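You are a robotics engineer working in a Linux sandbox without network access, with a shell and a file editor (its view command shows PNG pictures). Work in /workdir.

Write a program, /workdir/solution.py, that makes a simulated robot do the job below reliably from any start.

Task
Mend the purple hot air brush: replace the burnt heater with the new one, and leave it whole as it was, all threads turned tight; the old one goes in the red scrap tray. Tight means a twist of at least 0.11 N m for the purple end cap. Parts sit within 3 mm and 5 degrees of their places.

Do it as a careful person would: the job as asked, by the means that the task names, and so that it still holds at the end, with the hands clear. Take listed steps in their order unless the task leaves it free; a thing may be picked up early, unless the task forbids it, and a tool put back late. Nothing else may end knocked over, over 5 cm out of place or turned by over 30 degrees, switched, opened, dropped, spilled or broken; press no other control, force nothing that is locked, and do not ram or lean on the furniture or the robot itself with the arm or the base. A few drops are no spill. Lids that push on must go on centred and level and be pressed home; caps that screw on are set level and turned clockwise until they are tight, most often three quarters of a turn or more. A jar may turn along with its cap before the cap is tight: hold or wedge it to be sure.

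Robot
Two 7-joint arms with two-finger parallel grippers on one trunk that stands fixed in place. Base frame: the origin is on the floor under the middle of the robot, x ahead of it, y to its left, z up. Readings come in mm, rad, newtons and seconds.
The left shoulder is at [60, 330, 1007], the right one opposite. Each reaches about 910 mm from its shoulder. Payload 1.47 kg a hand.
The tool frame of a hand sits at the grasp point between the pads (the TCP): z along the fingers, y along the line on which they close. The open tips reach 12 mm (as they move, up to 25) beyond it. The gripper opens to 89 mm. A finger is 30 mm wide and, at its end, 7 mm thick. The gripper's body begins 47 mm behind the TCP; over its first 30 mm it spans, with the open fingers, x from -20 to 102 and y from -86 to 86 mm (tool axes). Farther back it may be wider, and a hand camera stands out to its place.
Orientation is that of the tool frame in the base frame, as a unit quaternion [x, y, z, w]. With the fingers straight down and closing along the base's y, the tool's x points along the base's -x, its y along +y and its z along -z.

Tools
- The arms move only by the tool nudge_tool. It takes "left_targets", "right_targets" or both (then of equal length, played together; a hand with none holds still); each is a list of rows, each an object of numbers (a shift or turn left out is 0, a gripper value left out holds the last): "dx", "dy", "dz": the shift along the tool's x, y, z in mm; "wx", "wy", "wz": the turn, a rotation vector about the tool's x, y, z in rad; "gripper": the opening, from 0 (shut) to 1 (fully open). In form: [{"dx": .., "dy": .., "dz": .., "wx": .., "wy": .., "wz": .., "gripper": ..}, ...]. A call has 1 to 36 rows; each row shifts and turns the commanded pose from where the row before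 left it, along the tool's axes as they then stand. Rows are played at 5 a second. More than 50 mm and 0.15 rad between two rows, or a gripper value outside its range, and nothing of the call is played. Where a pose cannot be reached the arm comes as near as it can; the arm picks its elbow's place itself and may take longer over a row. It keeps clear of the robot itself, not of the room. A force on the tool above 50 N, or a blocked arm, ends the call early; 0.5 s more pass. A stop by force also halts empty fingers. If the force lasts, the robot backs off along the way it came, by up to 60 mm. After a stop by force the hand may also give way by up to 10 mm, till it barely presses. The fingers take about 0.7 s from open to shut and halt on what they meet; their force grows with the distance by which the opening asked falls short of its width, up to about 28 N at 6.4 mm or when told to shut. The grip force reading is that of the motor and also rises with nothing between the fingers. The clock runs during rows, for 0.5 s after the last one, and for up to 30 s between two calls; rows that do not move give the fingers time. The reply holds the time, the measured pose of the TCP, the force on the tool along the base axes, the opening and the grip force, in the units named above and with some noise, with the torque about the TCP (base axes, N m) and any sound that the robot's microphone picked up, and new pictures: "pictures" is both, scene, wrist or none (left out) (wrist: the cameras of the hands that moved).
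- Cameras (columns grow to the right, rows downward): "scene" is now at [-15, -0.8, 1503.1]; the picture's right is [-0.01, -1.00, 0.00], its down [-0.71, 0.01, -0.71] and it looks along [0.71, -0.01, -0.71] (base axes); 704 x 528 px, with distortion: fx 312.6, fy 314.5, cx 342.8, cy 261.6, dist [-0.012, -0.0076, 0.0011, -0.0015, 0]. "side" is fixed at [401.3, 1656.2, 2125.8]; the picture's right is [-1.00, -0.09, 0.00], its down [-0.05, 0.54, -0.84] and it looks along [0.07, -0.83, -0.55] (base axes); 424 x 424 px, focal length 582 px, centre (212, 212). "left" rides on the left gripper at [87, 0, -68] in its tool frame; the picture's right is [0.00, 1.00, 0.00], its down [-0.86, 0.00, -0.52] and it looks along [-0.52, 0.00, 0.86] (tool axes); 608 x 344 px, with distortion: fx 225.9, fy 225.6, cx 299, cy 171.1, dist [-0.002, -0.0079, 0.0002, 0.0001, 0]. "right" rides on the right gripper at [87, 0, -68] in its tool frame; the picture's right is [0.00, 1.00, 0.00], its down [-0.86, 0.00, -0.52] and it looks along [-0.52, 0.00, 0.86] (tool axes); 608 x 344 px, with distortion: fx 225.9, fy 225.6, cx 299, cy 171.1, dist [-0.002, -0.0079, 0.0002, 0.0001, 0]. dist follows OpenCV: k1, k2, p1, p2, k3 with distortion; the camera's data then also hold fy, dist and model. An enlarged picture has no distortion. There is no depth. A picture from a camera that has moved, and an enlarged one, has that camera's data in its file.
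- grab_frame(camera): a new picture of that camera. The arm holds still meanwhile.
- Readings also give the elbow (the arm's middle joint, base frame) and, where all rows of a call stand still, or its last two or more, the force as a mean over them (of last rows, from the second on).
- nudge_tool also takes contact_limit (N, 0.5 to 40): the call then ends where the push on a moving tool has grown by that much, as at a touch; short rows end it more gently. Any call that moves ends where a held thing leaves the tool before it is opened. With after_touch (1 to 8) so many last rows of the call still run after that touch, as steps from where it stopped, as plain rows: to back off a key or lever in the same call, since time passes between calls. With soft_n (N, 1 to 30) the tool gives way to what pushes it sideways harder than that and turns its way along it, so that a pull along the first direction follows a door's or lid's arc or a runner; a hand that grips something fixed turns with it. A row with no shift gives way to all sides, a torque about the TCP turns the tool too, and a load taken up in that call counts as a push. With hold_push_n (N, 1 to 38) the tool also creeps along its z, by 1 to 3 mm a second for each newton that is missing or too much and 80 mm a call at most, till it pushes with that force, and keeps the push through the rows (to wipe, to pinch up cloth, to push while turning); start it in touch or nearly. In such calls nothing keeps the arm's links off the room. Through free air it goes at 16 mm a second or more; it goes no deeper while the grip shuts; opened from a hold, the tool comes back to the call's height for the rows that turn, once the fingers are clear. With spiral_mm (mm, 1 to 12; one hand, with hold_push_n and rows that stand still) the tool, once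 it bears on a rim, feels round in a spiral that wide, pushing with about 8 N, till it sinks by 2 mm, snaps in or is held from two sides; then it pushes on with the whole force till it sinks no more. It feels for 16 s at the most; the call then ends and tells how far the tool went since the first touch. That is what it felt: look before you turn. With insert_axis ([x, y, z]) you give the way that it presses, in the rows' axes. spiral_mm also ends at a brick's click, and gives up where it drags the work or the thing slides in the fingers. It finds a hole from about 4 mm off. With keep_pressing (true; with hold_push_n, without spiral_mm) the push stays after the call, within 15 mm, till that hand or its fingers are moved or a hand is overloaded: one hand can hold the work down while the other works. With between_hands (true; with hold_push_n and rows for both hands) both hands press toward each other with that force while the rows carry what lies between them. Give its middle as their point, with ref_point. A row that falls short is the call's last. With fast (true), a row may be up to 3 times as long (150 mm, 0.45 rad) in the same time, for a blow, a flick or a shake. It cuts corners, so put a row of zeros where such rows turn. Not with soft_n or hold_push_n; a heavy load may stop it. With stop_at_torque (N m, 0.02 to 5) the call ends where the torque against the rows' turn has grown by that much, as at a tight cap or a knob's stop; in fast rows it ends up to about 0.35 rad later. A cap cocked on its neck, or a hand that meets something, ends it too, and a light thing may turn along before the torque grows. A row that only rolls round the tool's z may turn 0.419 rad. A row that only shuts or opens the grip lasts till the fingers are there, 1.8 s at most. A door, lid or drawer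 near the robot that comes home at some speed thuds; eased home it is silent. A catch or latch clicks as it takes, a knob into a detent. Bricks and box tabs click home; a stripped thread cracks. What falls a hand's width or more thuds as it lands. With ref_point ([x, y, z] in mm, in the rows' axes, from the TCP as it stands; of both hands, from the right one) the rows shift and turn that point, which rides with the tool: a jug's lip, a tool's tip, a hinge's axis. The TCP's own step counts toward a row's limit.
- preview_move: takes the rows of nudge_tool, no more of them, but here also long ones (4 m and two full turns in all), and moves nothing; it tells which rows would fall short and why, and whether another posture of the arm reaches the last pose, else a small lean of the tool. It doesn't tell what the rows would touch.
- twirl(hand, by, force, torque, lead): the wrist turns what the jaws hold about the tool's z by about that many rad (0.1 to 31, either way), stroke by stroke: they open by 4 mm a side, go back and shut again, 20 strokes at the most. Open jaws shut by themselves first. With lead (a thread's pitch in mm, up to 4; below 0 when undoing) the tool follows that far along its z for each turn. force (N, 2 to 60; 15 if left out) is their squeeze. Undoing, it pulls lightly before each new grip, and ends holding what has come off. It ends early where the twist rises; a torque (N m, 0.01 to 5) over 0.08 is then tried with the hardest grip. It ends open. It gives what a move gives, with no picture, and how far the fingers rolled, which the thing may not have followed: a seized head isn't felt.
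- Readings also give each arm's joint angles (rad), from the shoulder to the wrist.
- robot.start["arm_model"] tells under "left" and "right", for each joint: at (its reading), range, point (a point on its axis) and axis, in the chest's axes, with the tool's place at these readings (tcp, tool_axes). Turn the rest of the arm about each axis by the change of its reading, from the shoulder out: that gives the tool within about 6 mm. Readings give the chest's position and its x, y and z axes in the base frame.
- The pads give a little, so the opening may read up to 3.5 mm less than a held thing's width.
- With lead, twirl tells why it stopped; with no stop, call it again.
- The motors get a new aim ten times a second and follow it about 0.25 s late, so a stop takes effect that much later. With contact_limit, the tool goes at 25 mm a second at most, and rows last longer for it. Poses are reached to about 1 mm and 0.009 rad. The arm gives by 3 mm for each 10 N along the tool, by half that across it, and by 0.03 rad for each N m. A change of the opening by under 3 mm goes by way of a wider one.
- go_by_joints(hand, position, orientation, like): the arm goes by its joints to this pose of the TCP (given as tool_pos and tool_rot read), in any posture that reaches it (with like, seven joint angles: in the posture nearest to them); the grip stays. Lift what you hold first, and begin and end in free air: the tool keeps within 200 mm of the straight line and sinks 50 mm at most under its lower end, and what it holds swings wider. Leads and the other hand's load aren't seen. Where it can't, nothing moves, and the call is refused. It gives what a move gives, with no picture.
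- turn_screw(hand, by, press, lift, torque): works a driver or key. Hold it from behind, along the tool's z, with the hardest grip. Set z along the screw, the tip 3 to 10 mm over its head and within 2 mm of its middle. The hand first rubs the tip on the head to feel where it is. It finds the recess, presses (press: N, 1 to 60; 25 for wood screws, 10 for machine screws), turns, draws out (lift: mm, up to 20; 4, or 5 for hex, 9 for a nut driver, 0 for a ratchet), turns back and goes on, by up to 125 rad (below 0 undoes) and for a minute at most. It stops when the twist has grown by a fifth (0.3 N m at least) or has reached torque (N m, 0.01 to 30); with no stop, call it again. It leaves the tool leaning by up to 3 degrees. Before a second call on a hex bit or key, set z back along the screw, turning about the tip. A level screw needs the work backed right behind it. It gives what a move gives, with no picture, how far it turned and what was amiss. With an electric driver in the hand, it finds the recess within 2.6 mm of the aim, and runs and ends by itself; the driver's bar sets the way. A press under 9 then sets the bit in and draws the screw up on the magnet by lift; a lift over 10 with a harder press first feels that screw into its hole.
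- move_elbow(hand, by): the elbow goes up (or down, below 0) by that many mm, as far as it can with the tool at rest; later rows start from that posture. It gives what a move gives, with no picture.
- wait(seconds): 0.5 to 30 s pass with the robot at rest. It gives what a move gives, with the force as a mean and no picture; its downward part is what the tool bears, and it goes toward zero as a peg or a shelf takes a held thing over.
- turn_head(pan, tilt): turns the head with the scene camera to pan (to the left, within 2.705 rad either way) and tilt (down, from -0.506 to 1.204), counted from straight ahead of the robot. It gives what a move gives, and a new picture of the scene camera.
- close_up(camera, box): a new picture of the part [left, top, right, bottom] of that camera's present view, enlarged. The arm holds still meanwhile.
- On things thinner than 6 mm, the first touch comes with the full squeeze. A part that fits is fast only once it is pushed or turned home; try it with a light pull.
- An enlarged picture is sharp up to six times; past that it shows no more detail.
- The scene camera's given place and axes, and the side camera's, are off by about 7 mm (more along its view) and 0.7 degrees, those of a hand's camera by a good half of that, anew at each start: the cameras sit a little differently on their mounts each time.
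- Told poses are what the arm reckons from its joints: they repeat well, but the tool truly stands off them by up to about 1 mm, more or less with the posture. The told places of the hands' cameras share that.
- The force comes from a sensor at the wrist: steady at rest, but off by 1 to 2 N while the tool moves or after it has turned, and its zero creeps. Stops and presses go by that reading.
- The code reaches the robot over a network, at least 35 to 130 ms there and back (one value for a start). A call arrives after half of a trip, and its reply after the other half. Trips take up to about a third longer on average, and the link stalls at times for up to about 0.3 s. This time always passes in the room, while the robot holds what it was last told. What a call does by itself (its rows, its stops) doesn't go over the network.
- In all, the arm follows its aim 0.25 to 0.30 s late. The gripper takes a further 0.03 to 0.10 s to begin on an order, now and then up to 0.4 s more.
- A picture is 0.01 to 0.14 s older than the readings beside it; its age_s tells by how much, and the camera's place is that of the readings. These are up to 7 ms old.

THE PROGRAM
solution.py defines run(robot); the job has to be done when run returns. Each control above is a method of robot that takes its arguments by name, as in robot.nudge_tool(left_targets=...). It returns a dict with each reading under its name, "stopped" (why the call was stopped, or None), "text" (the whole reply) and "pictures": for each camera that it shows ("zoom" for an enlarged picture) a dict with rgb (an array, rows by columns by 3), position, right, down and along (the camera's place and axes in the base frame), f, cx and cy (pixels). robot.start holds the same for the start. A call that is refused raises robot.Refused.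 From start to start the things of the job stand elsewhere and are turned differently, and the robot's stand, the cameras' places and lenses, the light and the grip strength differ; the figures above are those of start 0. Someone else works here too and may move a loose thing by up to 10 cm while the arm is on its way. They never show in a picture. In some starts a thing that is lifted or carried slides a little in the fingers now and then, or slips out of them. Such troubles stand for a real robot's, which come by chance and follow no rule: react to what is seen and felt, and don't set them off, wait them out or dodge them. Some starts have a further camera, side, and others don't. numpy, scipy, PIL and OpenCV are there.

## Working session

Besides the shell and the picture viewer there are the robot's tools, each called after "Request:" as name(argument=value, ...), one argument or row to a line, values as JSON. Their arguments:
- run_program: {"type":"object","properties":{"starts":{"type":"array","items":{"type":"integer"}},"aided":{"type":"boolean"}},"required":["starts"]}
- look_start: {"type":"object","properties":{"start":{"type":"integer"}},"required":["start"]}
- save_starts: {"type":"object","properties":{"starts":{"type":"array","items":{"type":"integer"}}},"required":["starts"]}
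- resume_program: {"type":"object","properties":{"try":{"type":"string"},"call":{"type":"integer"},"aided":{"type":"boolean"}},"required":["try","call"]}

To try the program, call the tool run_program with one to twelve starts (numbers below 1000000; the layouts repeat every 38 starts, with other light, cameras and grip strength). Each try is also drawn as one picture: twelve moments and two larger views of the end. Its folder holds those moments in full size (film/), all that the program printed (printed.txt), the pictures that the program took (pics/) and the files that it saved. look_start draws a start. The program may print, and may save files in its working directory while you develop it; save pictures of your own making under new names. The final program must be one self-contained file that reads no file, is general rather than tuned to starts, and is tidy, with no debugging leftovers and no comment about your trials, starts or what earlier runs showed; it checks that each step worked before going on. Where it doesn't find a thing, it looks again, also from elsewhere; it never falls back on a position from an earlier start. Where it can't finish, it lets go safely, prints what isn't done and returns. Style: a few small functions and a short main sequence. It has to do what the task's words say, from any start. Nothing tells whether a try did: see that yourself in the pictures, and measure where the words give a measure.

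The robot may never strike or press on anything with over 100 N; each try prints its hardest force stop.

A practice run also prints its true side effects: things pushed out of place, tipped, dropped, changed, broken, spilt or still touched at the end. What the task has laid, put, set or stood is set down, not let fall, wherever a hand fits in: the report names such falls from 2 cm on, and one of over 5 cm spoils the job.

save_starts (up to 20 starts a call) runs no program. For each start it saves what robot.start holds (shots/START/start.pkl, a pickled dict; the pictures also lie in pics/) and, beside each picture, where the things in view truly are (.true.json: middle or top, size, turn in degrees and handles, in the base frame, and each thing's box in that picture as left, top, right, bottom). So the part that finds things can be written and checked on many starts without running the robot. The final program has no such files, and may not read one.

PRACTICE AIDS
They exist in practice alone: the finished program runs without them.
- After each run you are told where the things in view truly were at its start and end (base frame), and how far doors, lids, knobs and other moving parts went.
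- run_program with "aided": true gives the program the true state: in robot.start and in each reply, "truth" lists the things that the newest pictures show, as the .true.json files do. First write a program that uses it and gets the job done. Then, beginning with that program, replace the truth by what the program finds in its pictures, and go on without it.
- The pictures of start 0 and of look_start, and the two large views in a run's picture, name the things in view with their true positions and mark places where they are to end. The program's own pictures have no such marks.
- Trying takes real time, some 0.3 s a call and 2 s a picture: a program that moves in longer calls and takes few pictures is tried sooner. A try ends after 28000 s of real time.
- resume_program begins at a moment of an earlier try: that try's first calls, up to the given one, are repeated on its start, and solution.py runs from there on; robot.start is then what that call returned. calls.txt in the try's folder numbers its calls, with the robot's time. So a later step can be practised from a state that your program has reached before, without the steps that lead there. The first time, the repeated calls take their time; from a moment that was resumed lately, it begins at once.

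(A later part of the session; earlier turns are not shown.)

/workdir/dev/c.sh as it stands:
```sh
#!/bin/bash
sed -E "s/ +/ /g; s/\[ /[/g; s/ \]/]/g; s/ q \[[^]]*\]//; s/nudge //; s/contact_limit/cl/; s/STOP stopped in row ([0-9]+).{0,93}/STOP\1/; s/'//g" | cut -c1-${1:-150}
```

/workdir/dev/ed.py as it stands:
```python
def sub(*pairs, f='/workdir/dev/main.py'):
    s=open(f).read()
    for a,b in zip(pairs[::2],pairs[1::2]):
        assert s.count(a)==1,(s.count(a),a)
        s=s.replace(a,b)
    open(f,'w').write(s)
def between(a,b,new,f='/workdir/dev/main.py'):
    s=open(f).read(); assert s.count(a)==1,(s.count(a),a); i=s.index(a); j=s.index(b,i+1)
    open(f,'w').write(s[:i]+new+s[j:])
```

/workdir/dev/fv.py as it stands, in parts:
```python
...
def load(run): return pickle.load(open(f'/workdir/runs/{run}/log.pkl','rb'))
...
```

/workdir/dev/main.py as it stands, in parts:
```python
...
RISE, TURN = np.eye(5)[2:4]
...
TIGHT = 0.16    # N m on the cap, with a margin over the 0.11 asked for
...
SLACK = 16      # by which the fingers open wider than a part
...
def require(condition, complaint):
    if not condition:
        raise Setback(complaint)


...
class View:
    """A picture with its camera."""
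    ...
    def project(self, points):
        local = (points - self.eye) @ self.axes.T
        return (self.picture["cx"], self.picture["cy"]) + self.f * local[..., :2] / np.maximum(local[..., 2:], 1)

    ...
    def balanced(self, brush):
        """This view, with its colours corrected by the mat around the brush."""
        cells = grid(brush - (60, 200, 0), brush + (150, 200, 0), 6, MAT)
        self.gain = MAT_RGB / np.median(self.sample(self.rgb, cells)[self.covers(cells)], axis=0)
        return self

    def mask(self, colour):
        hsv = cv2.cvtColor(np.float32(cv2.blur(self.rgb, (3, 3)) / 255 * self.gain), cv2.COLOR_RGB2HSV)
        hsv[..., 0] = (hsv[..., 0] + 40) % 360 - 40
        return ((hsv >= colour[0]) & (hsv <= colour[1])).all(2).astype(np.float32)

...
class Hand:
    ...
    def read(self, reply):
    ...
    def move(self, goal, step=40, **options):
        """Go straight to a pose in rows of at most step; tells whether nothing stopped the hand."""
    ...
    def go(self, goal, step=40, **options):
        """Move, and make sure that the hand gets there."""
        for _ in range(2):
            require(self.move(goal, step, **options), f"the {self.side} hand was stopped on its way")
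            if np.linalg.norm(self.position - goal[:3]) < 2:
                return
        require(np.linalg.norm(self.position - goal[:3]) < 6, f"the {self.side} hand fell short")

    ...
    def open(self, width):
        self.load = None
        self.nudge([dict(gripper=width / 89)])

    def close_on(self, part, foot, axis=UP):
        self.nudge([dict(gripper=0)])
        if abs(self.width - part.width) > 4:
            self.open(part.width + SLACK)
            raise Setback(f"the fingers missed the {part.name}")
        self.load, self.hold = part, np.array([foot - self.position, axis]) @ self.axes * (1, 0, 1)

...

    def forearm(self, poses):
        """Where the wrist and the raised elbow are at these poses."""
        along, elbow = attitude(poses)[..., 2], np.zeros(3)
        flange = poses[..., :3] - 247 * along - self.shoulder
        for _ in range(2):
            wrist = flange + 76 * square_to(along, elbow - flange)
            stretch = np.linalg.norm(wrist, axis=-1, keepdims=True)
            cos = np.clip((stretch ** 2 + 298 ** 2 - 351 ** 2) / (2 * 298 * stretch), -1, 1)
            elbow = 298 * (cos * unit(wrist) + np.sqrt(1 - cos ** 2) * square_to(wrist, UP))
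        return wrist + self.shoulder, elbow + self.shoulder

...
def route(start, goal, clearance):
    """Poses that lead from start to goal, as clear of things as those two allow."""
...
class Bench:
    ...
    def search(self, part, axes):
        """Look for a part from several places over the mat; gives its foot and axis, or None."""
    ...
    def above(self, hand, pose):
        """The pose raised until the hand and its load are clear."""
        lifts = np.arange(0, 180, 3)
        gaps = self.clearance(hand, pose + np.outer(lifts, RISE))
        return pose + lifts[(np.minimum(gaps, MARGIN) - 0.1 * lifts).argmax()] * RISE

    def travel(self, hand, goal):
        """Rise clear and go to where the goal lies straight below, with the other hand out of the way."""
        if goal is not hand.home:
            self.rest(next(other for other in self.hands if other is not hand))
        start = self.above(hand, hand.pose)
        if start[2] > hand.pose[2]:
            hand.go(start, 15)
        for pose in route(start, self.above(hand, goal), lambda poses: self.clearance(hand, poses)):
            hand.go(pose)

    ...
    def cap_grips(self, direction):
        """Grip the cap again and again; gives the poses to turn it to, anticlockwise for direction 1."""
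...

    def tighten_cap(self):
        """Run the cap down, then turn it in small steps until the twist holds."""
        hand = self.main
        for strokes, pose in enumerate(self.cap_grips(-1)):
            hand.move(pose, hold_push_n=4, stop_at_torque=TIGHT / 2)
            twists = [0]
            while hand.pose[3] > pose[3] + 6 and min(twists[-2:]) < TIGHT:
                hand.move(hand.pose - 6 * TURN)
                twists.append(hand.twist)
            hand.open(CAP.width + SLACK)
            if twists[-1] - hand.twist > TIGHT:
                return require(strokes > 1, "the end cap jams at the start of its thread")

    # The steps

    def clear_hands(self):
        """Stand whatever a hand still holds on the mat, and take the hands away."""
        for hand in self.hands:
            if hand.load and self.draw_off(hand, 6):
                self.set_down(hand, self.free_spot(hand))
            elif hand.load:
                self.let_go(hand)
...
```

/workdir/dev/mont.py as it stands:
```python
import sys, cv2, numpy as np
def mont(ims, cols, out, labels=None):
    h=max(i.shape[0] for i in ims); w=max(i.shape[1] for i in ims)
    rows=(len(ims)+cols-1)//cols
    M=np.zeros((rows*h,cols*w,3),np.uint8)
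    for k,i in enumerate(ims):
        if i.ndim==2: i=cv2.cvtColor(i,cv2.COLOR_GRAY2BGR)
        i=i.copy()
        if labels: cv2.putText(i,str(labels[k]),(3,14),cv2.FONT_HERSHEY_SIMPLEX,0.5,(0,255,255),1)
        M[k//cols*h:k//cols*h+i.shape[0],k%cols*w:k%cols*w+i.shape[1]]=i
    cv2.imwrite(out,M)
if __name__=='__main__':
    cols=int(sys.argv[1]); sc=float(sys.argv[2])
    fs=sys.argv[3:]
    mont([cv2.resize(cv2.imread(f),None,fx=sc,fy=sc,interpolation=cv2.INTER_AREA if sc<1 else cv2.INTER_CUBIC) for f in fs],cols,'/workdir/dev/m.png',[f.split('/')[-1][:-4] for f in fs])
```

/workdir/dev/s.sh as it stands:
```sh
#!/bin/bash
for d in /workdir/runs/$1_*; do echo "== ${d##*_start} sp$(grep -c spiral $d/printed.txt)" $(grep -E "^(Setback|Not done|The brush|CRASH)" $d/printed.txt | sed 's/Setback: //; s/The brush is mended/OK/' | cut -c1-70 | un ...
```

```bash
cd /workdir && cat > dev/t16.py <<'E'
import re,sys,glob
for run in sys.argv[1:]:
  for d in sorted(glob.glob(f'/workdir/runs/{run}_*')):
    L=open(d+'/printed.txt').read().split('\n')
    idx=[i for i,l in enumerate(L) if 'tighten_cap' in l]
    if not idx: continue
    out=[]
    for l in L[idx[-1]:]:
        m=re.search(r"\[([-\d. ]+)\] F \[.*?\] Tz (\S+) w (\S+)",l)
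        if not m or 'go_by' in l: continue
        p=[float(x) for x in m[1].split()]; w=float(m[3])
        if p[2]>1025: continue
        tag='S' if 'STOP' in l else 'r' if 'stop_at' in l else 'o' if w>40 else ''
        out.append(f"{tag}{round(float(m[2])*100)}"+(f"@{p[3]:.0f}" if tag=='S' else ''))
    print(d[-7:].strip('start'), ' '.join(out[1:]))
E
python3 dev/t16.py 022 023 026
```

```text
48 o1 0 r2 r0 o-1 o0 o-2 0 r2 r2 o0 o0 o-1 2 r1 r1 o0 o1 o0 -1 r2 S-7@-157 o0 o-2 1 S-8@103 8 15 19 21 o0
53 o1 0 r1 r1 o0 o0 o0 -2 r1 r1 o-1 o-1 1 r2 r0 o0 o-1 -1 r-1 r4 o-1 o0 4 S-9@112 9 10 16 26 o0 o-1 4 S-22@117 35 41 o-1
79 o1 1 r2 r1 o1 o0 2 r2 r1 o0 o0 o1 0 r2 r2 o1 o1 1 r2 S-8@-160 o0 o1 1 S-7@107 11 16 17 o0 o0 0 S-16@107 23 30 o1
82 o-2 0 r-1 r0 o-3 o0 -3 r-2 r-2 o-3 o-2 0 r-2 r-2 o-3 o-2 -6 r-2 r6 o-4 o-2 0 S-12@101 8 12 20 23 o-4
84 o-2 -2 r-2 r-3 o-4 o-2 1 r-2 r-3 o-4 o-2 o-2 0 r-2 r-3 o-4 o-2 o-2 -2 r-2 S-4@-163 o-4 o-1 -3 S-12@103 12 18 25 o-1
86 o1 2 r3 r4 o2 o1 -1 r2 r1 o1 o1 o0 2 r3 r3 o1 o1 1 r3 S-7@-162 o2 o1 1 S-6@106 11 15 17 15 25 37 o0
87 o-2 -2 r0 r0 o-1 o-1 o0 0 r0 r1 o-1 o-1 2 r0 r0 o-2 o0 1 r1 S-9@-145 o-1 o-2 -3 S-9@120 12 16 18 o-1 o-1 1 S-15@122 23 29 o-1
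89 o-2 -1 r-2 r-3 o-4 o-2 -2 r-2 r-3 o-4 o-2 0 r-1 r-3 o-4 o-2 o-3 -3 r-3 r3 o-4 o-2 o-2 0 S-8@110 8 6 16 25 o-1 o-2 0 S-25@112 31 36 o-2
90 o0 -1 r0 r0 o-1 o1 1 r1 r2 o-1 o0 o-1 1 r1 r1 o-1 o0 2 r1 S-9@-166 o-1 o-1 -2 S-7@101 12 15 18 24 o0
92 o0 1 r0 r0 o-2 o1 -1 r1 r0 o-1 o0 1 r1 r0 o-1 o0 -1 r0 S-10@-162 o-1 o-1 0 S-6@106 13 13 22 28 o0
93 o1 2 r4 r3 o2 o1 1 r3 r3 o1 o2 3 r2 r2 o2 o2 4 r5 S-7@-152 o2 o3 3 S-6@116 15 17 20 o2
94 o0 0 r0 r3 o1 o0 o0 2 r2 r1 o0 o0 o0 1 r1 r2 o1 o0 o0 0 r1 S-6@-158 o0 o1 2 S-7@108 11 13 17 26 o0
114 o1 1 r5 r5 o3 o2 1 r3 r4 o3 o2 2 r4 r4 o3 o2 o1 0 r3 S-5@-156 o3 o2 1 S-8@108 12 15 18 25 o2
115 o-3 -2 r-3 r-5 o-8 o-4 -4 r-4 r-6 o-6 o-4 -3 r-3 r-5 o-8 o-5 -4 r-4 r3 o-6 o-5 o-4 -2 S-12@113 8 13 17 31 o-2
116 o1 1 r4 r2 o2 o3 3 r3 r4 o3 o2 -1 r2 r4 o2 o2 4 r4 S-5@-157 o1 o1 -3 S-5@110 14 15 24 27 o2
118 o-1 -1 r0 r2 o-1 o0 1 r2 r0 o-1 o-1 o0 -1 r1 r1 o-2 o-1 0 r2 S-10@-150 o0 o0 2 S-10@114 11 13 21 28 o-1
119 o0 2 r2 r3 o1 o0 o1 0 r2 r3 o1 o0 2 r3 r2 o0 o0 0 r2 S-8@-154 o1 o0 1 S-4@114 14 17 22 o0
121 o0 0 r2 r2 o1 o0 o0 0 r0 r2 o1 o1 1 r2 r2 o1 o0 2 r2 S-6@-158 o1 o1 2 S-6@109 11 15 21 23 o0
123 o-1 0 r2 r2 o0 o1 1 r2 r2 o0 o-2 1 r2 r2 o0 o1 2 r2 S-8@-152 o1 o-1 5 S-9@111 13 17 18 o-1
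125 o-3 -1 r-1 r0 o-1 o-2 -2 r-1 r-1 o-2 o-3 -3 r1 r-2 o-3 o-2 -3 r0 S-11@-146 o-2 o-2 -2 S-9@121 10 14 20 22 o-2
126 o-2 -2 r0 r-1 o-2 o-2 -2 r-1 r-1 o-3 o-2 -3 r0 r-1 o-4 o-1 -1 r1 S-12@-148 o-2 o-3 2 S-11@119 10 17 16 o-2
127 o-1 -2 r0 r-1 o-2 o-1 o-1 -1 r0 r0 o-2 o-1 o-2 -1 r-1 r1 o-1 o-1 o-2 0 r0 S-9@-152 o-1 o-1 -2 S-7@111 11 10 19 23 o-1
129 o0 0 r-1 r-1 o0 o0 o0 0 r-1 r-1 o1 o0 o0 -1 r-1 r-1 o1 o0 o0 1 r2 S-8@-150 o0 o0 2 S-7@116 13 18 18 o0
133 o-1 -1 r1 r1 o-1 o-2 o-1 -1 r1 r1 o-1 o-1 o-1 0 r0 r0 o-1 o0 2 r1 S-8@-153 o0 o0 -3 S-9@114 9 13 18 24 o-1
192 o3 1 r3 r4 o3 o3 o2 3 r3 r5 o2 o2 o2 -1 r4 r4 o3 o3 o1 4 r4 S-5@-156 o3 o3 o2 -2 S-5@112 12 16 19 o1
193 o-5 -4 r-6 r-8 o-9 o-9 o-4 -6 r-6 r-9 o-9 o-9 o-5 -3 r-5 r-8 o-9 o-9 o-4 o-4 -5 r-6 r-8 o-9 o-9 o-3 -3 S-14@105 12 12 20 24 o-2
195 o-1 0 r1 r0 o-1 o-1 o-1 -2 r1 r1 o0 o0 o0 o0 2 r1 r1 o0 o0 o0 -2 r2 r7 o-1 o-1 o0 7 S-13@104 15 21 26 o0
197 o1 1 r3 r4 o2 o2 o2 1 r3 r3 o2 o2 o1 4 r3 r3 o2 o2 o0 0 r4 S-6@-155 o1 o1 o1 9 S-11@104 14 20 26 o1
201 o-5 -6 r-5 r-5 o-7 o-7 o-6 -3 r-4 r-5 o-6 o-6 o-5 o-4 -4 r-4 r-4 o-6 o-6 o-4 o-5 -6 r-4 r4 o-6 o-6 o-3 o-4 -5 S-16@118 11 14 18 23 o-3
203 o1 -1 r-1 o0 o-1 o0 -1 r-1 o0 o0 o-1 1 r2 o-1 o-1 o-1 0 r2 o0 o0 o-1 0 r0 o-1 o-1 o0 2 r0 o0 o-1 o0 1 r2 o0 o-1 o-2 -1 r1 o-1 o0 o-2 -1 S-9@-76 o-1 o-1 o0 2 S-5@37 15 14 16 26 o0
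204 o-10 -9 r-15 r-21 o-22
205 o0 0 r1 o1 o0 o0 0 r3 o1 o1 o0 1 r1 o0 o0 o0 1 r1 o1 o1 o1 1 r1 o0 o0 o0 1 r1 o1 o0 o1 2 r2 o0 o1 o0 3 S-6@32 13 13 16 23 o1
206 o1 1 r2 r3 o1 o1 o1 0 r1 r2 o1 o1 o-1 2 r1 r2 o2 o1 o0 -1 r2 S-8@-158 o0 o0 o-1 -1 S-8@108 12 15 22 23 o-2
```

```bash
cd /workdir && grep -n "slipped" runs/026_start190/printed.txt; awk '/slipped/{f=1} {b[NR]=$0} f&&!p{for(i=NR-9;i<NR;i++)print b[i]; p=1} f{print} /does not lie/{exit}' runs/026_start190/printed.txt | dev/c.sh 170; echo; grep -B6 -m1 "fell short" runs/026_start204/printed.txt | cut -c1-220 | sed -E "s/ +/ /g"
```

```text
490:Setback: the bristle barrel slipped out of the fingers.
 f100 bristle barrel l[113] k2 [601.1 266. 762.] d [-0. -0.5 0.] lean 0.0 s 0.39 err [0.1 0. 0.] tilt 0 yaw -90.0
 m[781.3] l n1 {cl: 6} [600.7 266.6 858.8 -25.4 20.] F [0. 0. -0.1] Tz 0.0 w 63.1 
 m[783.3] l n1 [600.7 266.7 859. -25.3 20.] F [-0.3 -0.2 0.] Tz 0.01 w 48.0 
 m[785.0] l n5 {cl: 12} [600.8 266.8 866.8 -25.3 20.] F [0.1 0. -0.7] Tz 0.0 w 48.0 
 m[785.8] l n1 {cl: 12} [600.9 266.8 866.6 -25.3 20.] F [-0.1 0. -0.6] Tz 0.0 w 48.0 
 r lift True
S[785.8] thread []
 m[787.9] l n7 [601.2 266.6 966.3 -25.3 20.] F [0.1 0. -0.6] Tz -0.01 w 48.0 
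 m[792.5] l n4 [553. 193. 1074.4 -31.8 19.9] F [-0.1 0. 0.2] Tz 0.01 w 0.0 STOP4d: thud]
Setback: the bristle barrel slipped out of the fingers.
 m[795.8] l n9 [320.8 429.9 1120.6 -0.3 10.1] F [-0.2 0.1 0.1] Tz -0.01 w 0.0 
 m[796.9] l go_by n0 [321.1 429.9 1119.9 -0.3 10.1] F [-0.2 0.1 0.3] Tz -0.01 w 0.0 
 m[797.8] l n1 {cl: 15} [319.8 429.7 1119.5 0.2 10.1] F [0. 0. 0.1] Tz 0.0 w 0.0 
S[797.8] put_on [bristle barrel]
S[797.8] search [bristle barrel]
 m[799.3] l n1 [319.9 429.7 1120.4 0.2 10.] F [0.2 0. 0.] Tz 0.0 w 79.7 
 m[803.5] l n13 [451. -28.5 1058.9 -2.5 34.9] F [0.2 -0.2 0.] Tz 0.01 w 79.7 
 m[804.4] l n1 [448.4 -29.9 1059. -2.5 34.9] F [-0.1 -0.1 0.1] Tz 0.0 w 79.7 
 f101 bristle barrel l[115] k2 [606.4 88.9 762.] d [0.1 3.2 0.] lean 0.0 s 0.14 err [-3.6 -36.1 26.] tilt 90 yaw 61.0
 f102 bristle barrel l[116] k2 [601.4 70.6 762.] d [-1. -1.2 0.] lean 0.0 s 0.16 err [-8.6 -54.4 26.] tilt 90 yaw 61.0
 f103 bristle barrel l[117] k2 [560.5 68.8 762.] d [4.1 -2.9 0.] lean 0.0 s 0.19 err [-49.5 -56.2 26.] tilt 90 yaw 61.0
 f104 bristle barrel l[118] k2 [376. 8.1 762.] d [-2.3 2.4 0.] lean 0.0 s 0.12 err [-234. -116.9 26.] tilt 90 yaw 61.0
 f105 bristle barrel l[118] k2 [374.5 7.5 750.] d [-0.2 0.6 0.] lean 0.0 s 0.12 err [-235.5 -117.5 14.] tilt 90 yaw 61.0
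 m[807.6] l n1 [448.5 -30.6 1058.9 -2.4 34.9] F [0. 0.1 0.2] Tz -0.01 w 79.7 
 m[809.7] l n7 [448.4 239.3 1058.1 -2.8 35.1] F [0.2 0. 0.6] Tz 0.0 w 79.7 
 f106 bristle barrel l[120] k2 [582.8 144.3 762.] d [-3.5 -5.4 0.] lean 0.0 s 0.18 err [-27.2 19.3 26.] tilt 90 yaw 61.0
 f107 bristle barrel l[121] k2 [556.8 110.6 762.] d [0.5 -3.2 0.] lean 0.0 s 0.15 err [-53.2 -14.4 26.] tilt 90 yaw 61.0
 f108 bristle barrel l[122] k2 [608.6 135. 762.] d [0.3 -2.7 0.] lean 0.0 s 0.17 err [-1.4 10. 26.] tilt 90 yaw 61.0
 m[811.8] l n1 [449.2 239.1 1058.2 -2.9 35.1] F [0. -0.1 0.1] Tz 0.0 w 79.7 
 m[813.5] l n5 [388.8 89.7 1058.6 4. 35.1] F [0. 0.1 0.2] Tz 0.0 w 79.7 
 f109 bristle barrel l[124] k2 [576.1 128.4 762.] d [-0.3 -7.3 0.] lean 0.0 s 0.20 err [-33.9 3.4 26.] tilt 90 yaw 61.0
 f110 bristle barrel l[125] k2 [546.4 91.7 762.] d [0.1 -4. 0.] lean 0.0 s 0.18 err [-63.6 -33.3 26.] tilt 90 yaw 61.0
 f111 bristle barrel l[126] k2 [551.6 132.6 762.] d [5.3 2.9 0.] lean 0.0 s 0.17 err [-58.4 7.6 26.] tilt 90 yaw 61.0
 m[815.4] l n1 [389. 89.9 1058.8 3.9 35.1] F [0. 0.1 0.1] Tz -0.01 w 79.7 
 m[818.9] l n14 [569.7 90. 1050.2 -85.1 -0.3] F [0.5 0.4 -0.1] Tz 0.0 w 79.7 
 m[823.3] l n18 [569.7 89.6 1050.6 34.7 -0.2] F [-0.1 0. -0.1] Tz 0.0 w 79.7 
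 f112 rods thread l[127, 128] k3 [569.4 90. 979.1] d [-0.1 -0.2 -1.5] lean 0.0 s 0.55 
 f113 bristle barrel l[127, 128] k3 [569. 95.3 872.8] d [-0.3 5.3 -12.4] lean 0.0 s 0.16 err [-41. -29.7 136.8] tilt 90 yaw 61.0
S[823.3] search [bristle barrel]
 m[824.5] l n1 [569.8 89.8 1050.4 34.6 -0.2] F [0. -0.1 0.] Tz 0.0 w 79.7 
 m[826.9] l n8 [448.6 -30.7 1057.9 -2.8 35.1] F [0.3 0.1 0.1] Tz -0.02 w 79.7 
 f114 bristle barrel l[130] k4 [452.6 399.9 797.9] d [0.3 6.1 12.4] lean 0.2 s 0.31 err [-107.4 274.7 11.9] tilt 90 yaw 61.0
 f115 bristle barrel l[130] k4 [558.4 373.3 802.6] d [6. -20.4 17.1] lean 0.3 s 0.38 err [-101.6 248.5 16.6] tilt 90 yaw 61.0
 f116 bristle barrel l[131] k4 [707. -70. 792.7] d [10.7 0.3 7.2] lean 0.5 s 0.32 err [99.2 -244.9 6.7] tilt 90 yaw 61.0
 f117 bristle barrel l[131] k4 [694.9 -168.1 790.8] d [-4.9 2.1 5.3] lean 1.8 s 0.32 err [84.7 -243.1 4.8] tilt 90 yaw 61.0
 f118 bristle barrel l[132] k4 [696.2 68.8 789.3] d [-2.1 -3. 3.8] lean 0.7 s 0.36 err [46.1 -26.3 3.3] tilt 90 yaw 61.0
 f119 bristle barrel l[132] k4 [618.7 132.1 780.2] d [1.3 1.6 -5.3] lean 2.4 s 0.29 err [47.9 -24. -5.8] tilt 90 yaw 61.0
 f120 bristle barrel l[133] k4 [698.4 -71.1 783.8] d [-4. -0.8 -1.7] lean 6.4 s 0.30 err [88.7 -246.1 -2.2] tilt 90 yaw 61.0
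 f121 bristle barrel l[133] k4 [694.7 -168. 791.1] d [2.9 1.7 5.6] lean 6.0 s 0.32 err [84.7 -243. 5.1] tilt 90 yaw 61.0
S[826.9] stand_up [bristle barrel]
 m[850.1] l n13 [321.6 429.4 1120. 0. 10.1] F [0.2 -0.1 -0.1] Tz 0.0 w 79.7 
 m[852.4] l go_by n0 [319.6 430.5 1119.6 -0.1 10.1] F [0. -0.2 0.2] Tz 0.0 w 79.7 
 m[853.3] l n1 {cl: 15} [320.6 429.5 1120.7 0. 10.] F [0.2 0.2 -0.2] Tz -0.02 w 79.7 
 r free_spot (array([599.4, 262. , 762.]), [675.0, -130.0, 766.0])
 r free_spot (array([535.4, -138. , 762.]), [675.0, -130.0, 766.0])
 m[854.5] l n1 [320.6 429.6 1120.8 0. 10.1] F [0.1 0.2 -0.1] Tz -0.01 w 79.7 
 m[857.0] l n8 [507.7 372.9 911.9 -54.6 9.8] F [0.2 -0.1 -0.4] Tz -0.01 w 79.7 
 m[861.4] l n18 [508.8 373.4 913.3 65.8 9.8] F [0.2 0.4 -0.3] Tz 0.0 w 79.7 
 f122 bristle barrel l[136, 137] k4 [562.9 384.7 818.3] d [4.6 11.4 15.8] lean 0.0 s 0.22 err [-97.1 259.8 32.3] tilt 90 yaw 61.0
 f123 bristle barrel l[136, 137] k4 [463. 385.1 818.5] d [4.6 11.3 15.9] lean 0.0 s 0.22 err [-97. 259.9 32.5] tilt 90 yaw 61.0
Setback: the bristle barrel does not lie where it seemed to.

 m[419.2] l nudge n7 [ 480.6 -182.6 853.5 -71.3 -7.1] F [-0.4 0. -0.5] Tz -0.06 w 18.4 q [ 0.7 1. 0.4 0.9 -0.4 1.4 -0.2] 
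 m[420.6] l nudge n1 [ 480.7 -182.4 853.2 -71.3 -7.1] F [-0.3 -0.2 -0.2] Tz -0.06 w 88.7 q [ 0.7 1. 0.4 0.9 -0.4 1.4 -0.2] 
 m[421.9] l nudge n3 [ 481. -182.6 953.3 -71.3 -6.9] F [ 0.1 -0.6 -0.7] Tz -0.05 w 88.7 q [ 0.8 1. 0.4 0.5 -0.3 1.7 -0.3] 
Setback: X.
 m[422.9] l nudge n2 [ 480.5 -181.2 957.5 -71.2 -6.9] F [-0.2 -0.3 -0.3] Tz -0.05 w 88.7 q [ 0.8 1. 0.4 0.5 -0.3 1.7 -0.3] 
 m[423.8] l nudge n2 [ 479.7 -181.4 960.2 -71.2 -6.9] F [-0.3 -0.4 0.1] Tz -0.05 w 88.7 q [ 0.8 1. 0.4 0.5 -0.3 1.8 -0.3] 
Setback: the left hand fell short.
```

```bash
cd /workdir && grep -B1 "Setback.*slipped" runs/0*/printed.txt | grep -v "^--" | sed -E "s/ +/ /g; s/ q \[[^]]*\]//; s/runs.//; s/.printed.txt//; s/STOP stopped in row//; s/\(.* hand\): the held.*one//" | cut -c1-170 | paste - - | cut -c1-230
```

```text
019_start41- m[158.4] l nudge n7 [582.8 264.7 841.4 -27.2 0.1] F [ 0. -0.2 0.4] Tz -0.01 w 16.1 	019_start41:Setback: the end cap slipped out of the fingers.
023_start114- m[832.4] l nudge n7 [601.5 265.3 965.7 -24.9 20. ] F [-0.3 -0.3 0.8] Tz 0.02 w 0.0  7  	023_start114:Setback: the bristle barrel slipped out of the fingers.
023_start114- m[1037.0] l nudge n7 [529.2 318.7 897.6 -25.5 0.1] F [-0.2 0. 0.3] Tz 0.0 w 0.0 	023_start114:Setback: the end cap slipped out of the fingers.
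025_start154- m[195.3] l nudge n25 {'contact_limit': 5} [650.7 265.7 910.4 -23.2 20.2] F [ 0.1 -0.3 -0.2] Tz 0.01 w 0.0  16  	025_start154:Setback: the bristle barrel slipped out of the fingers.
026_start190- m[792.5] l nudge n4 [ 553. 193. 1074.4 -31.8 19.9] F [-0.1 0. 0.2] Tz 0.01 w 0.0  4  ['heard: thud']	026_start190:Setback: the bristle barrel slipped out of the fingers.
026_start195- m[247.8] l nudge n1 [596. 374.6 895.9 -25.7 9.8] F [0.5 0.3 0. ] Tz -0.01 w 0.0  1  	026_start195:Setback: the air diffuser slipped out of the fingers.
026_start200- m[143.6] l nudge n9 [349.1 -7.6 882.3 0.7 55.1] F [-0.2 0. -0.1] Tz 0.0 w 0.0  9  ['heard: thud']	026_start200:Setback: the new heater slipped out of the fingers.
026_start205- m[815.2] l nudge n7 [709.2 371.3 952.9 -17.4 20.2] F [-0.7 -0.1 1.3] Tz 0.02 w 0.0  7  	026_start205:Setback: the bristle barrel slipped out of the fingers.
```

```bash
cd /workdir && cat dev/t13.py; cat dev/lg.py; cat dev/ed.py; cat dev/fv.py | head -40; dev/s.sh 025
```

```text
import re,glob,sys,numpy as np,collections
TH={'end cap':.22,'bristle barrel':.19}
for f in sorted(glob.glob('/workdir/runs/%s_*/printed.txt'%sys.argv[1])):
    ins=False; cur=[]
    for l in open(f):
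        if l.startswith('S['): ins=' search ' in l
        if l.startswith(' r ') or "rod's" in l: ins=False
        if (l.startswith('  m[') or not ins) and cur:
            s,true,k,name,line=max(cur); th=1.45*TH.get(name,.26)
            if k=='2' and ((not true and s>th-.04) or (true and s<th+.12)): print(f.split('/')[3],'TRUE ' if true else 'FALSE',re.sub(' +',' ',line.strip())[:130])
            cur=[]
        m=re.match(r" f\d+ (.+?) [lr]\[(\d+)\] k(\d) \[(.*?)\] d .* s ([\d.]+) (?:err \[(.*?)\] tilt (\d+))?",l)
        if m and ins:
            true=bool(m[6]) and np.linalg.norm(np.array(m[6].split(),float))<8
            cur.append((float(m[5]),true,m[3],m[1],l))
import pickle,sys,cv2
sys.path.insert(0,'/workdir/dev')
from mont import mont
if __name__=='__main__':
    log=pickle.load(open(sys.argv[1]+'/log.pkl','rb')); sc=float(sys.argv[3]); keys=sys.argv[4:]
    sel=[(f'{i} {t}',r) for i,(t,r) in enumerate(log) if any(t.startswith(k) or k==str(i) for k in keys)]
    mont([cv2.resize(r['pictures']['zoom']['rgb'][:,:,::-1],None,fx=sc,fy=sc,interpolation=cv2.INTER_AREA) for t,r in sel],int(sys.argv[2]),'/workdir/dev/m.png',[t for t,r in sel])
def sub(*pairs, f='/workdir/dev/main.py'):
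    s=open(f).read()
    for a,b in zip(pairs[::2],pairs[1::2]):
        assert s.count(a)==1,(s.count(a),a)
        s=s.replace(a,b)
    open(f,'w').write(s)
def between(a,b,new,f='/workdir/dev/main.py'):
    s=open(f).read(); assert s.count(a)==1,(s.count(a),a); i=s.index(a); j=s.index(b,i+1)
    open(f,'w').write(s[:i]+new+s[j:])
"""fv.py size cols run:fit,fit ... -> dev/m.png ; 'p12' shows picture 12"""
import sys,pickle,functools,glob; sys.path.insert(0,'/workdir/dev')
from main import *
from mont import mont
np.set_printoptions(precision=2,suppress=True,linewidth=200)
PARTS={p.name:p for p in list(globals().values()) if isinstance(p,Part)}
@functools.lru_cache(3)
def load(run): return pickle.load(open(f'/workdir/runs/{run}/log.pkl','rb'))
def pic(run,i): p=load(run)['pics'][i]; return dict(p,rgb=cv2.imdecode(p['rgb'],1))
def views(run,f):
    out=[]
    for i,(e,a) in zip(f['ids'],f['cams']):
        v=View(pic(run,i),np.zeros(6)); v.eye,v.axes=e,a; out.append(v)
    return out
def draw(part,foot,axis,v,crop):
    im=v.rgb[:,:,::-1].copy(); px=v.project(outline(part,foot,axis,v)[0])
    c=(px.min(0)+px.max(0))/2; h=max(np.ptp(px,axis=0).max()/2*1.3,45); k=crop/2/h
    im=cv2.warpAffine(im,np.array([[k,0,crop/2-k*c[0]],[0,k,crop/2-k*c[1]]]),(crop,crop),flags=cv2.INTER_CUBIC); px=(px-c)*k+crop/2
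    for p in px: cv2.circle(im,tuple(int(x*16) for x in p),10,(0,255,255),-1,cv2.LINE_AA,4)
    return im
if __name__=='__main__':
    size,cols=int(sys.argv[1]),int(sys.argv[2]); ims=[];L=[]
    for a in sys.argv[3:]:
        run,fs=a.split(':')
        for k in fs.split(','):
            if k[0]=='p':
                im=pic(run,int(k[1:]))['rgb'][:,:,::-1]; s=size/im.shape[1]; ims.append(cv2.resize(im,None,fx=s,fy=s,interpolation=cv2.INTER_AREA)); L.append(run[4:]+k); continue
            f=load(run)['fits'][int(k)]
            for v in views(run,f): ims.append(draw(PARTS[f['part']],*f['out'][:2],v,size)); L.append(f"{run[9:]} f{k} {f['out'][2]:.2f}")
    mont(ims,cols,'/workdir/dev/m.png',L)
== 152 sp0 2 X.|8 the mica sleeve cannot be brought to its place in this grip.|Not done: put on the mica sleeve; put on the air diffuser; put on the |
== 153 sp0 X.|15 there is no room for the hand.|Not done: put on the new heater; put on the mica sleeve; put on the ai|
== 154 sp0 the bristle barrel slipped out of the fingers.|2 X.|3 no hand can get at the lying mica sleeve.|the mica sleeve does not lie where it seemed to.|no hand can get at the lying mica sleeve.|10 there is no room for the hand.|Not done: put on the mica sleeve; put on the air diffuser; put on the |
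== 155 sp0 2 X.|15 the left hand fell short.|Not done: put on the mica sleeve; put on the air diffuser; put on the |
== 157 sp0 X.|7 no hand can get at the lying new heater.|Not done: put on the new heater; put on the mica sleeve; put on the ai|
== 159 sp0 X.|3 the fingers missed the new heater.|the left hand was stopped on its way.|3 the fingers missed the new heater.|Not done: put on the new heater; put on the mica sleeve; put on the ai|
== 161 sp4 2 X.|the mica sleeve cannot be brought to its place in this grip.|2 the mica sleeve is not on its seat.|X.|the fingers missed the bristle barrel.|6 the left hand was stopped on its way.|Not done: put on the bristle barrel; put on the end cap.|
== 163 sp0 3 X.|2 the bristle barrel is not where it should be.|no hand can get at the lying bristle barrel.|the bristle barrel is not where it should be.|3 no hand can get at the bristle barrel.|Not done: put on the bristle barrel; put on the end cap.|
== 164 sp0 X.|7 no hand can get at the lying new heater.|Not done: put on the new heater; put on the mica sleeve; put on the ai|
== 165 sp3 2 X.|2 the mica sleeve did not meet its seat.|2 the mica sleeve is not on its seat.|X.|4 no hand can get at the lying bristle barrel.|3 no hand can get at the bristle barrel.|Not done: put on the bristle barrel; put on the end cap.|
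== 167 sp0 X.|there is no room for the hand.|6 the new heater is nowhere in sight.|Not done: put on the new heater; put on the mica sleeve; put on the ai|
== 168 sp0 2 X.|7 the left hand fell short.|Not done: put on the mica sleeve; put on the air diffuser; put on the |
```

```bash
cd /workdir && python3 - <<'E'
import sys; sys.path.insert(0,'dev')
from ed import *
between('    def tighten_cap(self):','    # The steps','''    def tighten_cap(self):
        """Run the cap down, and wring it tight."""
        hand = self.main
        for strokes, pose in enumerate(self.cap_grips(-1)):
            if not hand.move(pose, hold_push_n=4, stop_at_torque=TIGHT / 2) and hand.wring(pose[3]) > TIGHT:
                return require(strokes > 1, "the end cap jams at the start of its thread")

''')
sub('''    def forearm(self, poses):''','''    def wring(self, heading):
        """Turn the load clockwise in small steps until it resists, and let go; gives the twist that it bore."""
        part, foot = self.load, self.foot
        self.open(part.width + SLACK)  # the sensor's zero drifts as the hand turns, so twists count from the open hand
        twists = [self.twist]
        self.close_on(part, foot)
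        while self.pose[3] > heading + 6 and min(twists[-2:]) < twists[0] + TIGHT:
            self.move(self.pose - 6 * TURN)
            twists.append(self.twist)
        self.open(part.width + SLACK)
        return twists[-1] - self.twist

    def forearm(self, poses):''',
'''        start = self.above(hand, hand.pose)
        if start[2] > hand.pose[2]:
            hand.go(start, 15)
        for pose in route(start, self.above''','''        start = self.above(hand, hand.pose)
        if start[2] > hand.pose[2]:
            require(hand.move(start, 15), f"the {hand.side} hand cannot rise")
        for pose in route(hand.pose, self.above''')
E
grep -n "k4" runs/025_start16[135]/printed.txt | grep "barrel l\[[0-9]*\] " | awk -F: '!s[$1]++' | cut -c1-120;  grep -n "k4" runs/025_*/printed.txt | grep "sleeve l\[[0-9]*\] .*tilt 90" | awk -F: '!s[$1]++' | cut -c1-90; python3 dev/fv.py 608 2 026_start190:p129,p132,p119,p123
```

```text
runs/025_start161/printed.txt:126: f25 bristle barrel l[29] k4 [611.4 370.8 868.3] d [ 0.  -0.1  2. ] lean 0.8 s 0.37 er
runs/025_start163/printed.txt:129: f26 bristle barrel l[30] k4 [683.9 426.  867. ] d [-15.3   3.2   0.3] lean 9.2 s 0.37
runs/025_start165/printed.txt:158: f28 bristle barrel l[33] k4 [685.1 274.9 866.6] d [-15.2   6.4  -0.6] lean 9.4 s 0.40
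runs/025_start152/printed.txt:420: f87 mica sleeve l[101] k4 [519.6 165.7 773.9] d [-0.7 -
runs/025_start155/printed.txt:422: f88 mica sleeve l[100] k4 [530.8 242.3 774.2] d [-0.8 -
runs/025_start161/printed.txt:425: f92 mica sleeve l[105] k4 [545.7 183.5 774.2] d [2.2 1.
runs/025_start163/printed.txt:428: f91 mica sleeve l[103] k4 [668.8 259.1 774.1] d [-0.6 -
runs/025_start165/printed.txt:410: f78 mica sleeve l[91] k4 [617.  201.2 772.3] d [-1.  -0
runs/025_start168/printed.txt:390: f86 mica sleeve l[95] k4 [520.7  23.5 774.8] d [ 0.9 -0
```

View /workdir/dev/m.png

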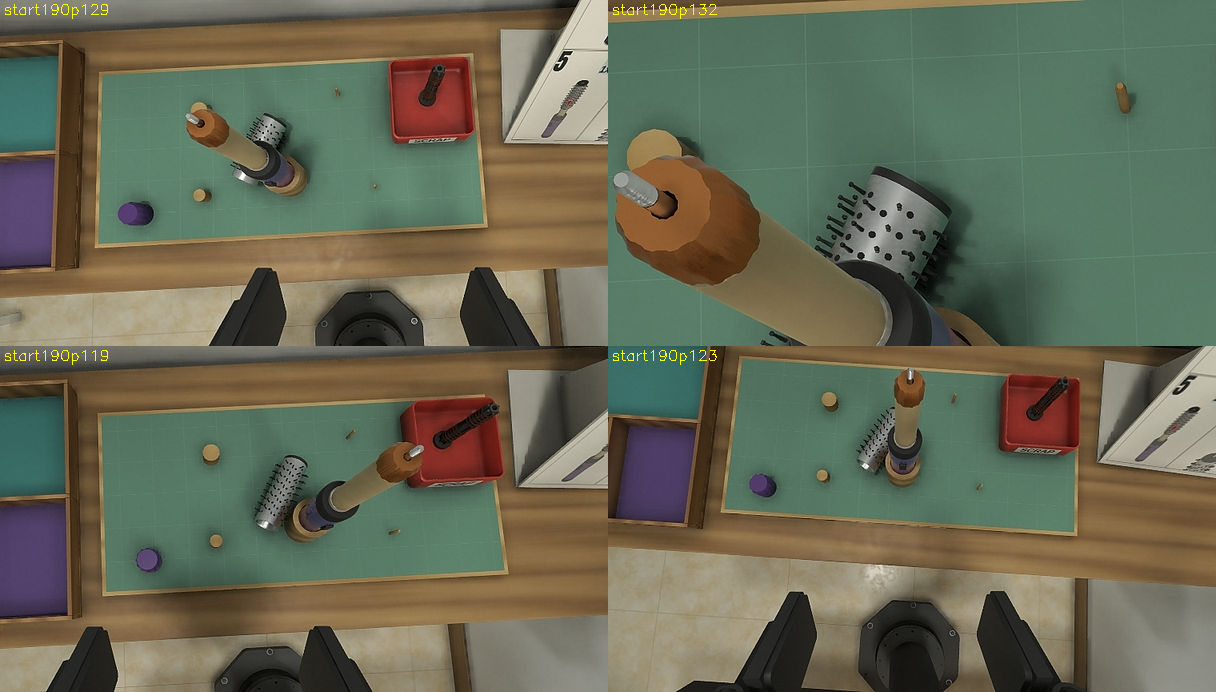

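```bash
cd /workdir && nproc && cat > dev/t17.py <<'E'
"""collect wide search views with truth"""
import sys,pickle,glob,re; sys.path.insert(0,'/workdir/dev')
from main import *
out=[]
for d in sorted(glob.glob('/workdir/runs/02[5-9]_*')):
    try: log=pickle.load(open(d+'/log.pkl','rb'))
    except Exception: continue
    txt=open(d+'/printed.txt').read()
    cal={m[0]:np.array(m[2].split(','),float)/[1,1,1,573,573,573] for m in re.findall(r"r calibrate \('(\w+)', array\(\[(.*?)\]\), array\(\[(.*?)\]\)",txt)}
    rod=np.array(re.search(r"r calibrate \('(\w+)', array\(\[(.*?)\]\)",txt)[2].split(','),float)
    seen=set()
    for p in log['pics']:
        if p['cam']!='scene' and p['f']<300 and p['along'][2]<-0.98 and np.linalg.norm(p['position'][:2]-rod[:2])>130:
            for name,t in p['truth'].items():
                if name in('bristle barrel','mica sleeve','new heater','air diffuser','purple end cap') and t['centre'][2]<830:
                    key=(name,tuple(np.round(np.array(t['centre'])/8)),tuple(np.round((p['position']-rod)/30)))
                    if key not in seen:
                        seen.add(key); out.append(dict(run=d[14:],pic=p,cal=cal[p['cam']],rod=rod,name=name,truth=t))
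pickle.dump(out,open('/workdir/dev/wide.pkl','wb'))
import collections
print(collections.Counter((o['name'],o['truth']['tilt']>30) for o in out))
print([o['truth'] for o in out if o['truth']['tilt']>30][0])
print([(o['run'],o['pic']['id']) for o in out if o['truth']['tilt']>30 and o['name']=='bristle barrel'])
E
python3 dev/t17.py
```

```text
2
Counter({('purple end cap', False): 60, ('bristle barrel', False): 59, ('air diffuser', False): 58, ('mica sleeve', False): 48, ('new heater', True): 45, ('new heater', False): 41, ('mica sleeve', True): 22, ('bristle barrel', True): 12})
{'name': 'new heater', 'centre': [511.0, 198.0, 773.0], 'size': [27.0, 26.0, 76.0], 'yaw': 35.0, 'tilt': 93, 'foot_top_z': [753.0, 793.0]}
[('025_start161', 152), ('025_start161', 153), ('025_start161', 154), ('025_start163', 133), ('025_start163', 136), ('025_start163', 137), ('025_start165', 154), ('025_start165', 159), ('025_start165', 160), ('026_start190', 114), ('026_start190', 119), ('026_start190', 123)]
```

```bash
cd /workdir && cat > dev/t18.py <<'E'
import sys,pickle; sys.path.insert(0,'/workdir/dev')
from main import *
from mont import mont
W=pickle.load(open('/workdir/dev/wide.pkl','rb'))
ims=[];L=[];seen=set()
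for o in W:
    if o['name']!='bristle barrel': continue
    ly=o['truth']['tilt']>30
    if not ly and o['run'] in seen: continue
    seen.add(o['run'])
    v=View(dict(o['pic'],rgb=cv2.imdecode(o['pic']['rgb'],1)),o['cal']).balanced(o['rod'])
    c=v.project(np.array(o['truth']['centre']))
    m=v.mask(((-40,0,0),(320,0.2,2)))
    crop=lambda im: cv2.resize(cv2.getRectSubPix(im,(100,100),tuple(map(float,c))),(110,110))
    ims.append(np.hstack([crop(v.rgb[:,:,::-1].copy()),crop(np.uint8(np.dstack([m]*3)*255))])); L.append(o['run'][9:])
mont(ims[:30],6,'/workdir/dev/m.png',L[:30])
E
python3 dev/t18.py
```

```text
(no output)
```

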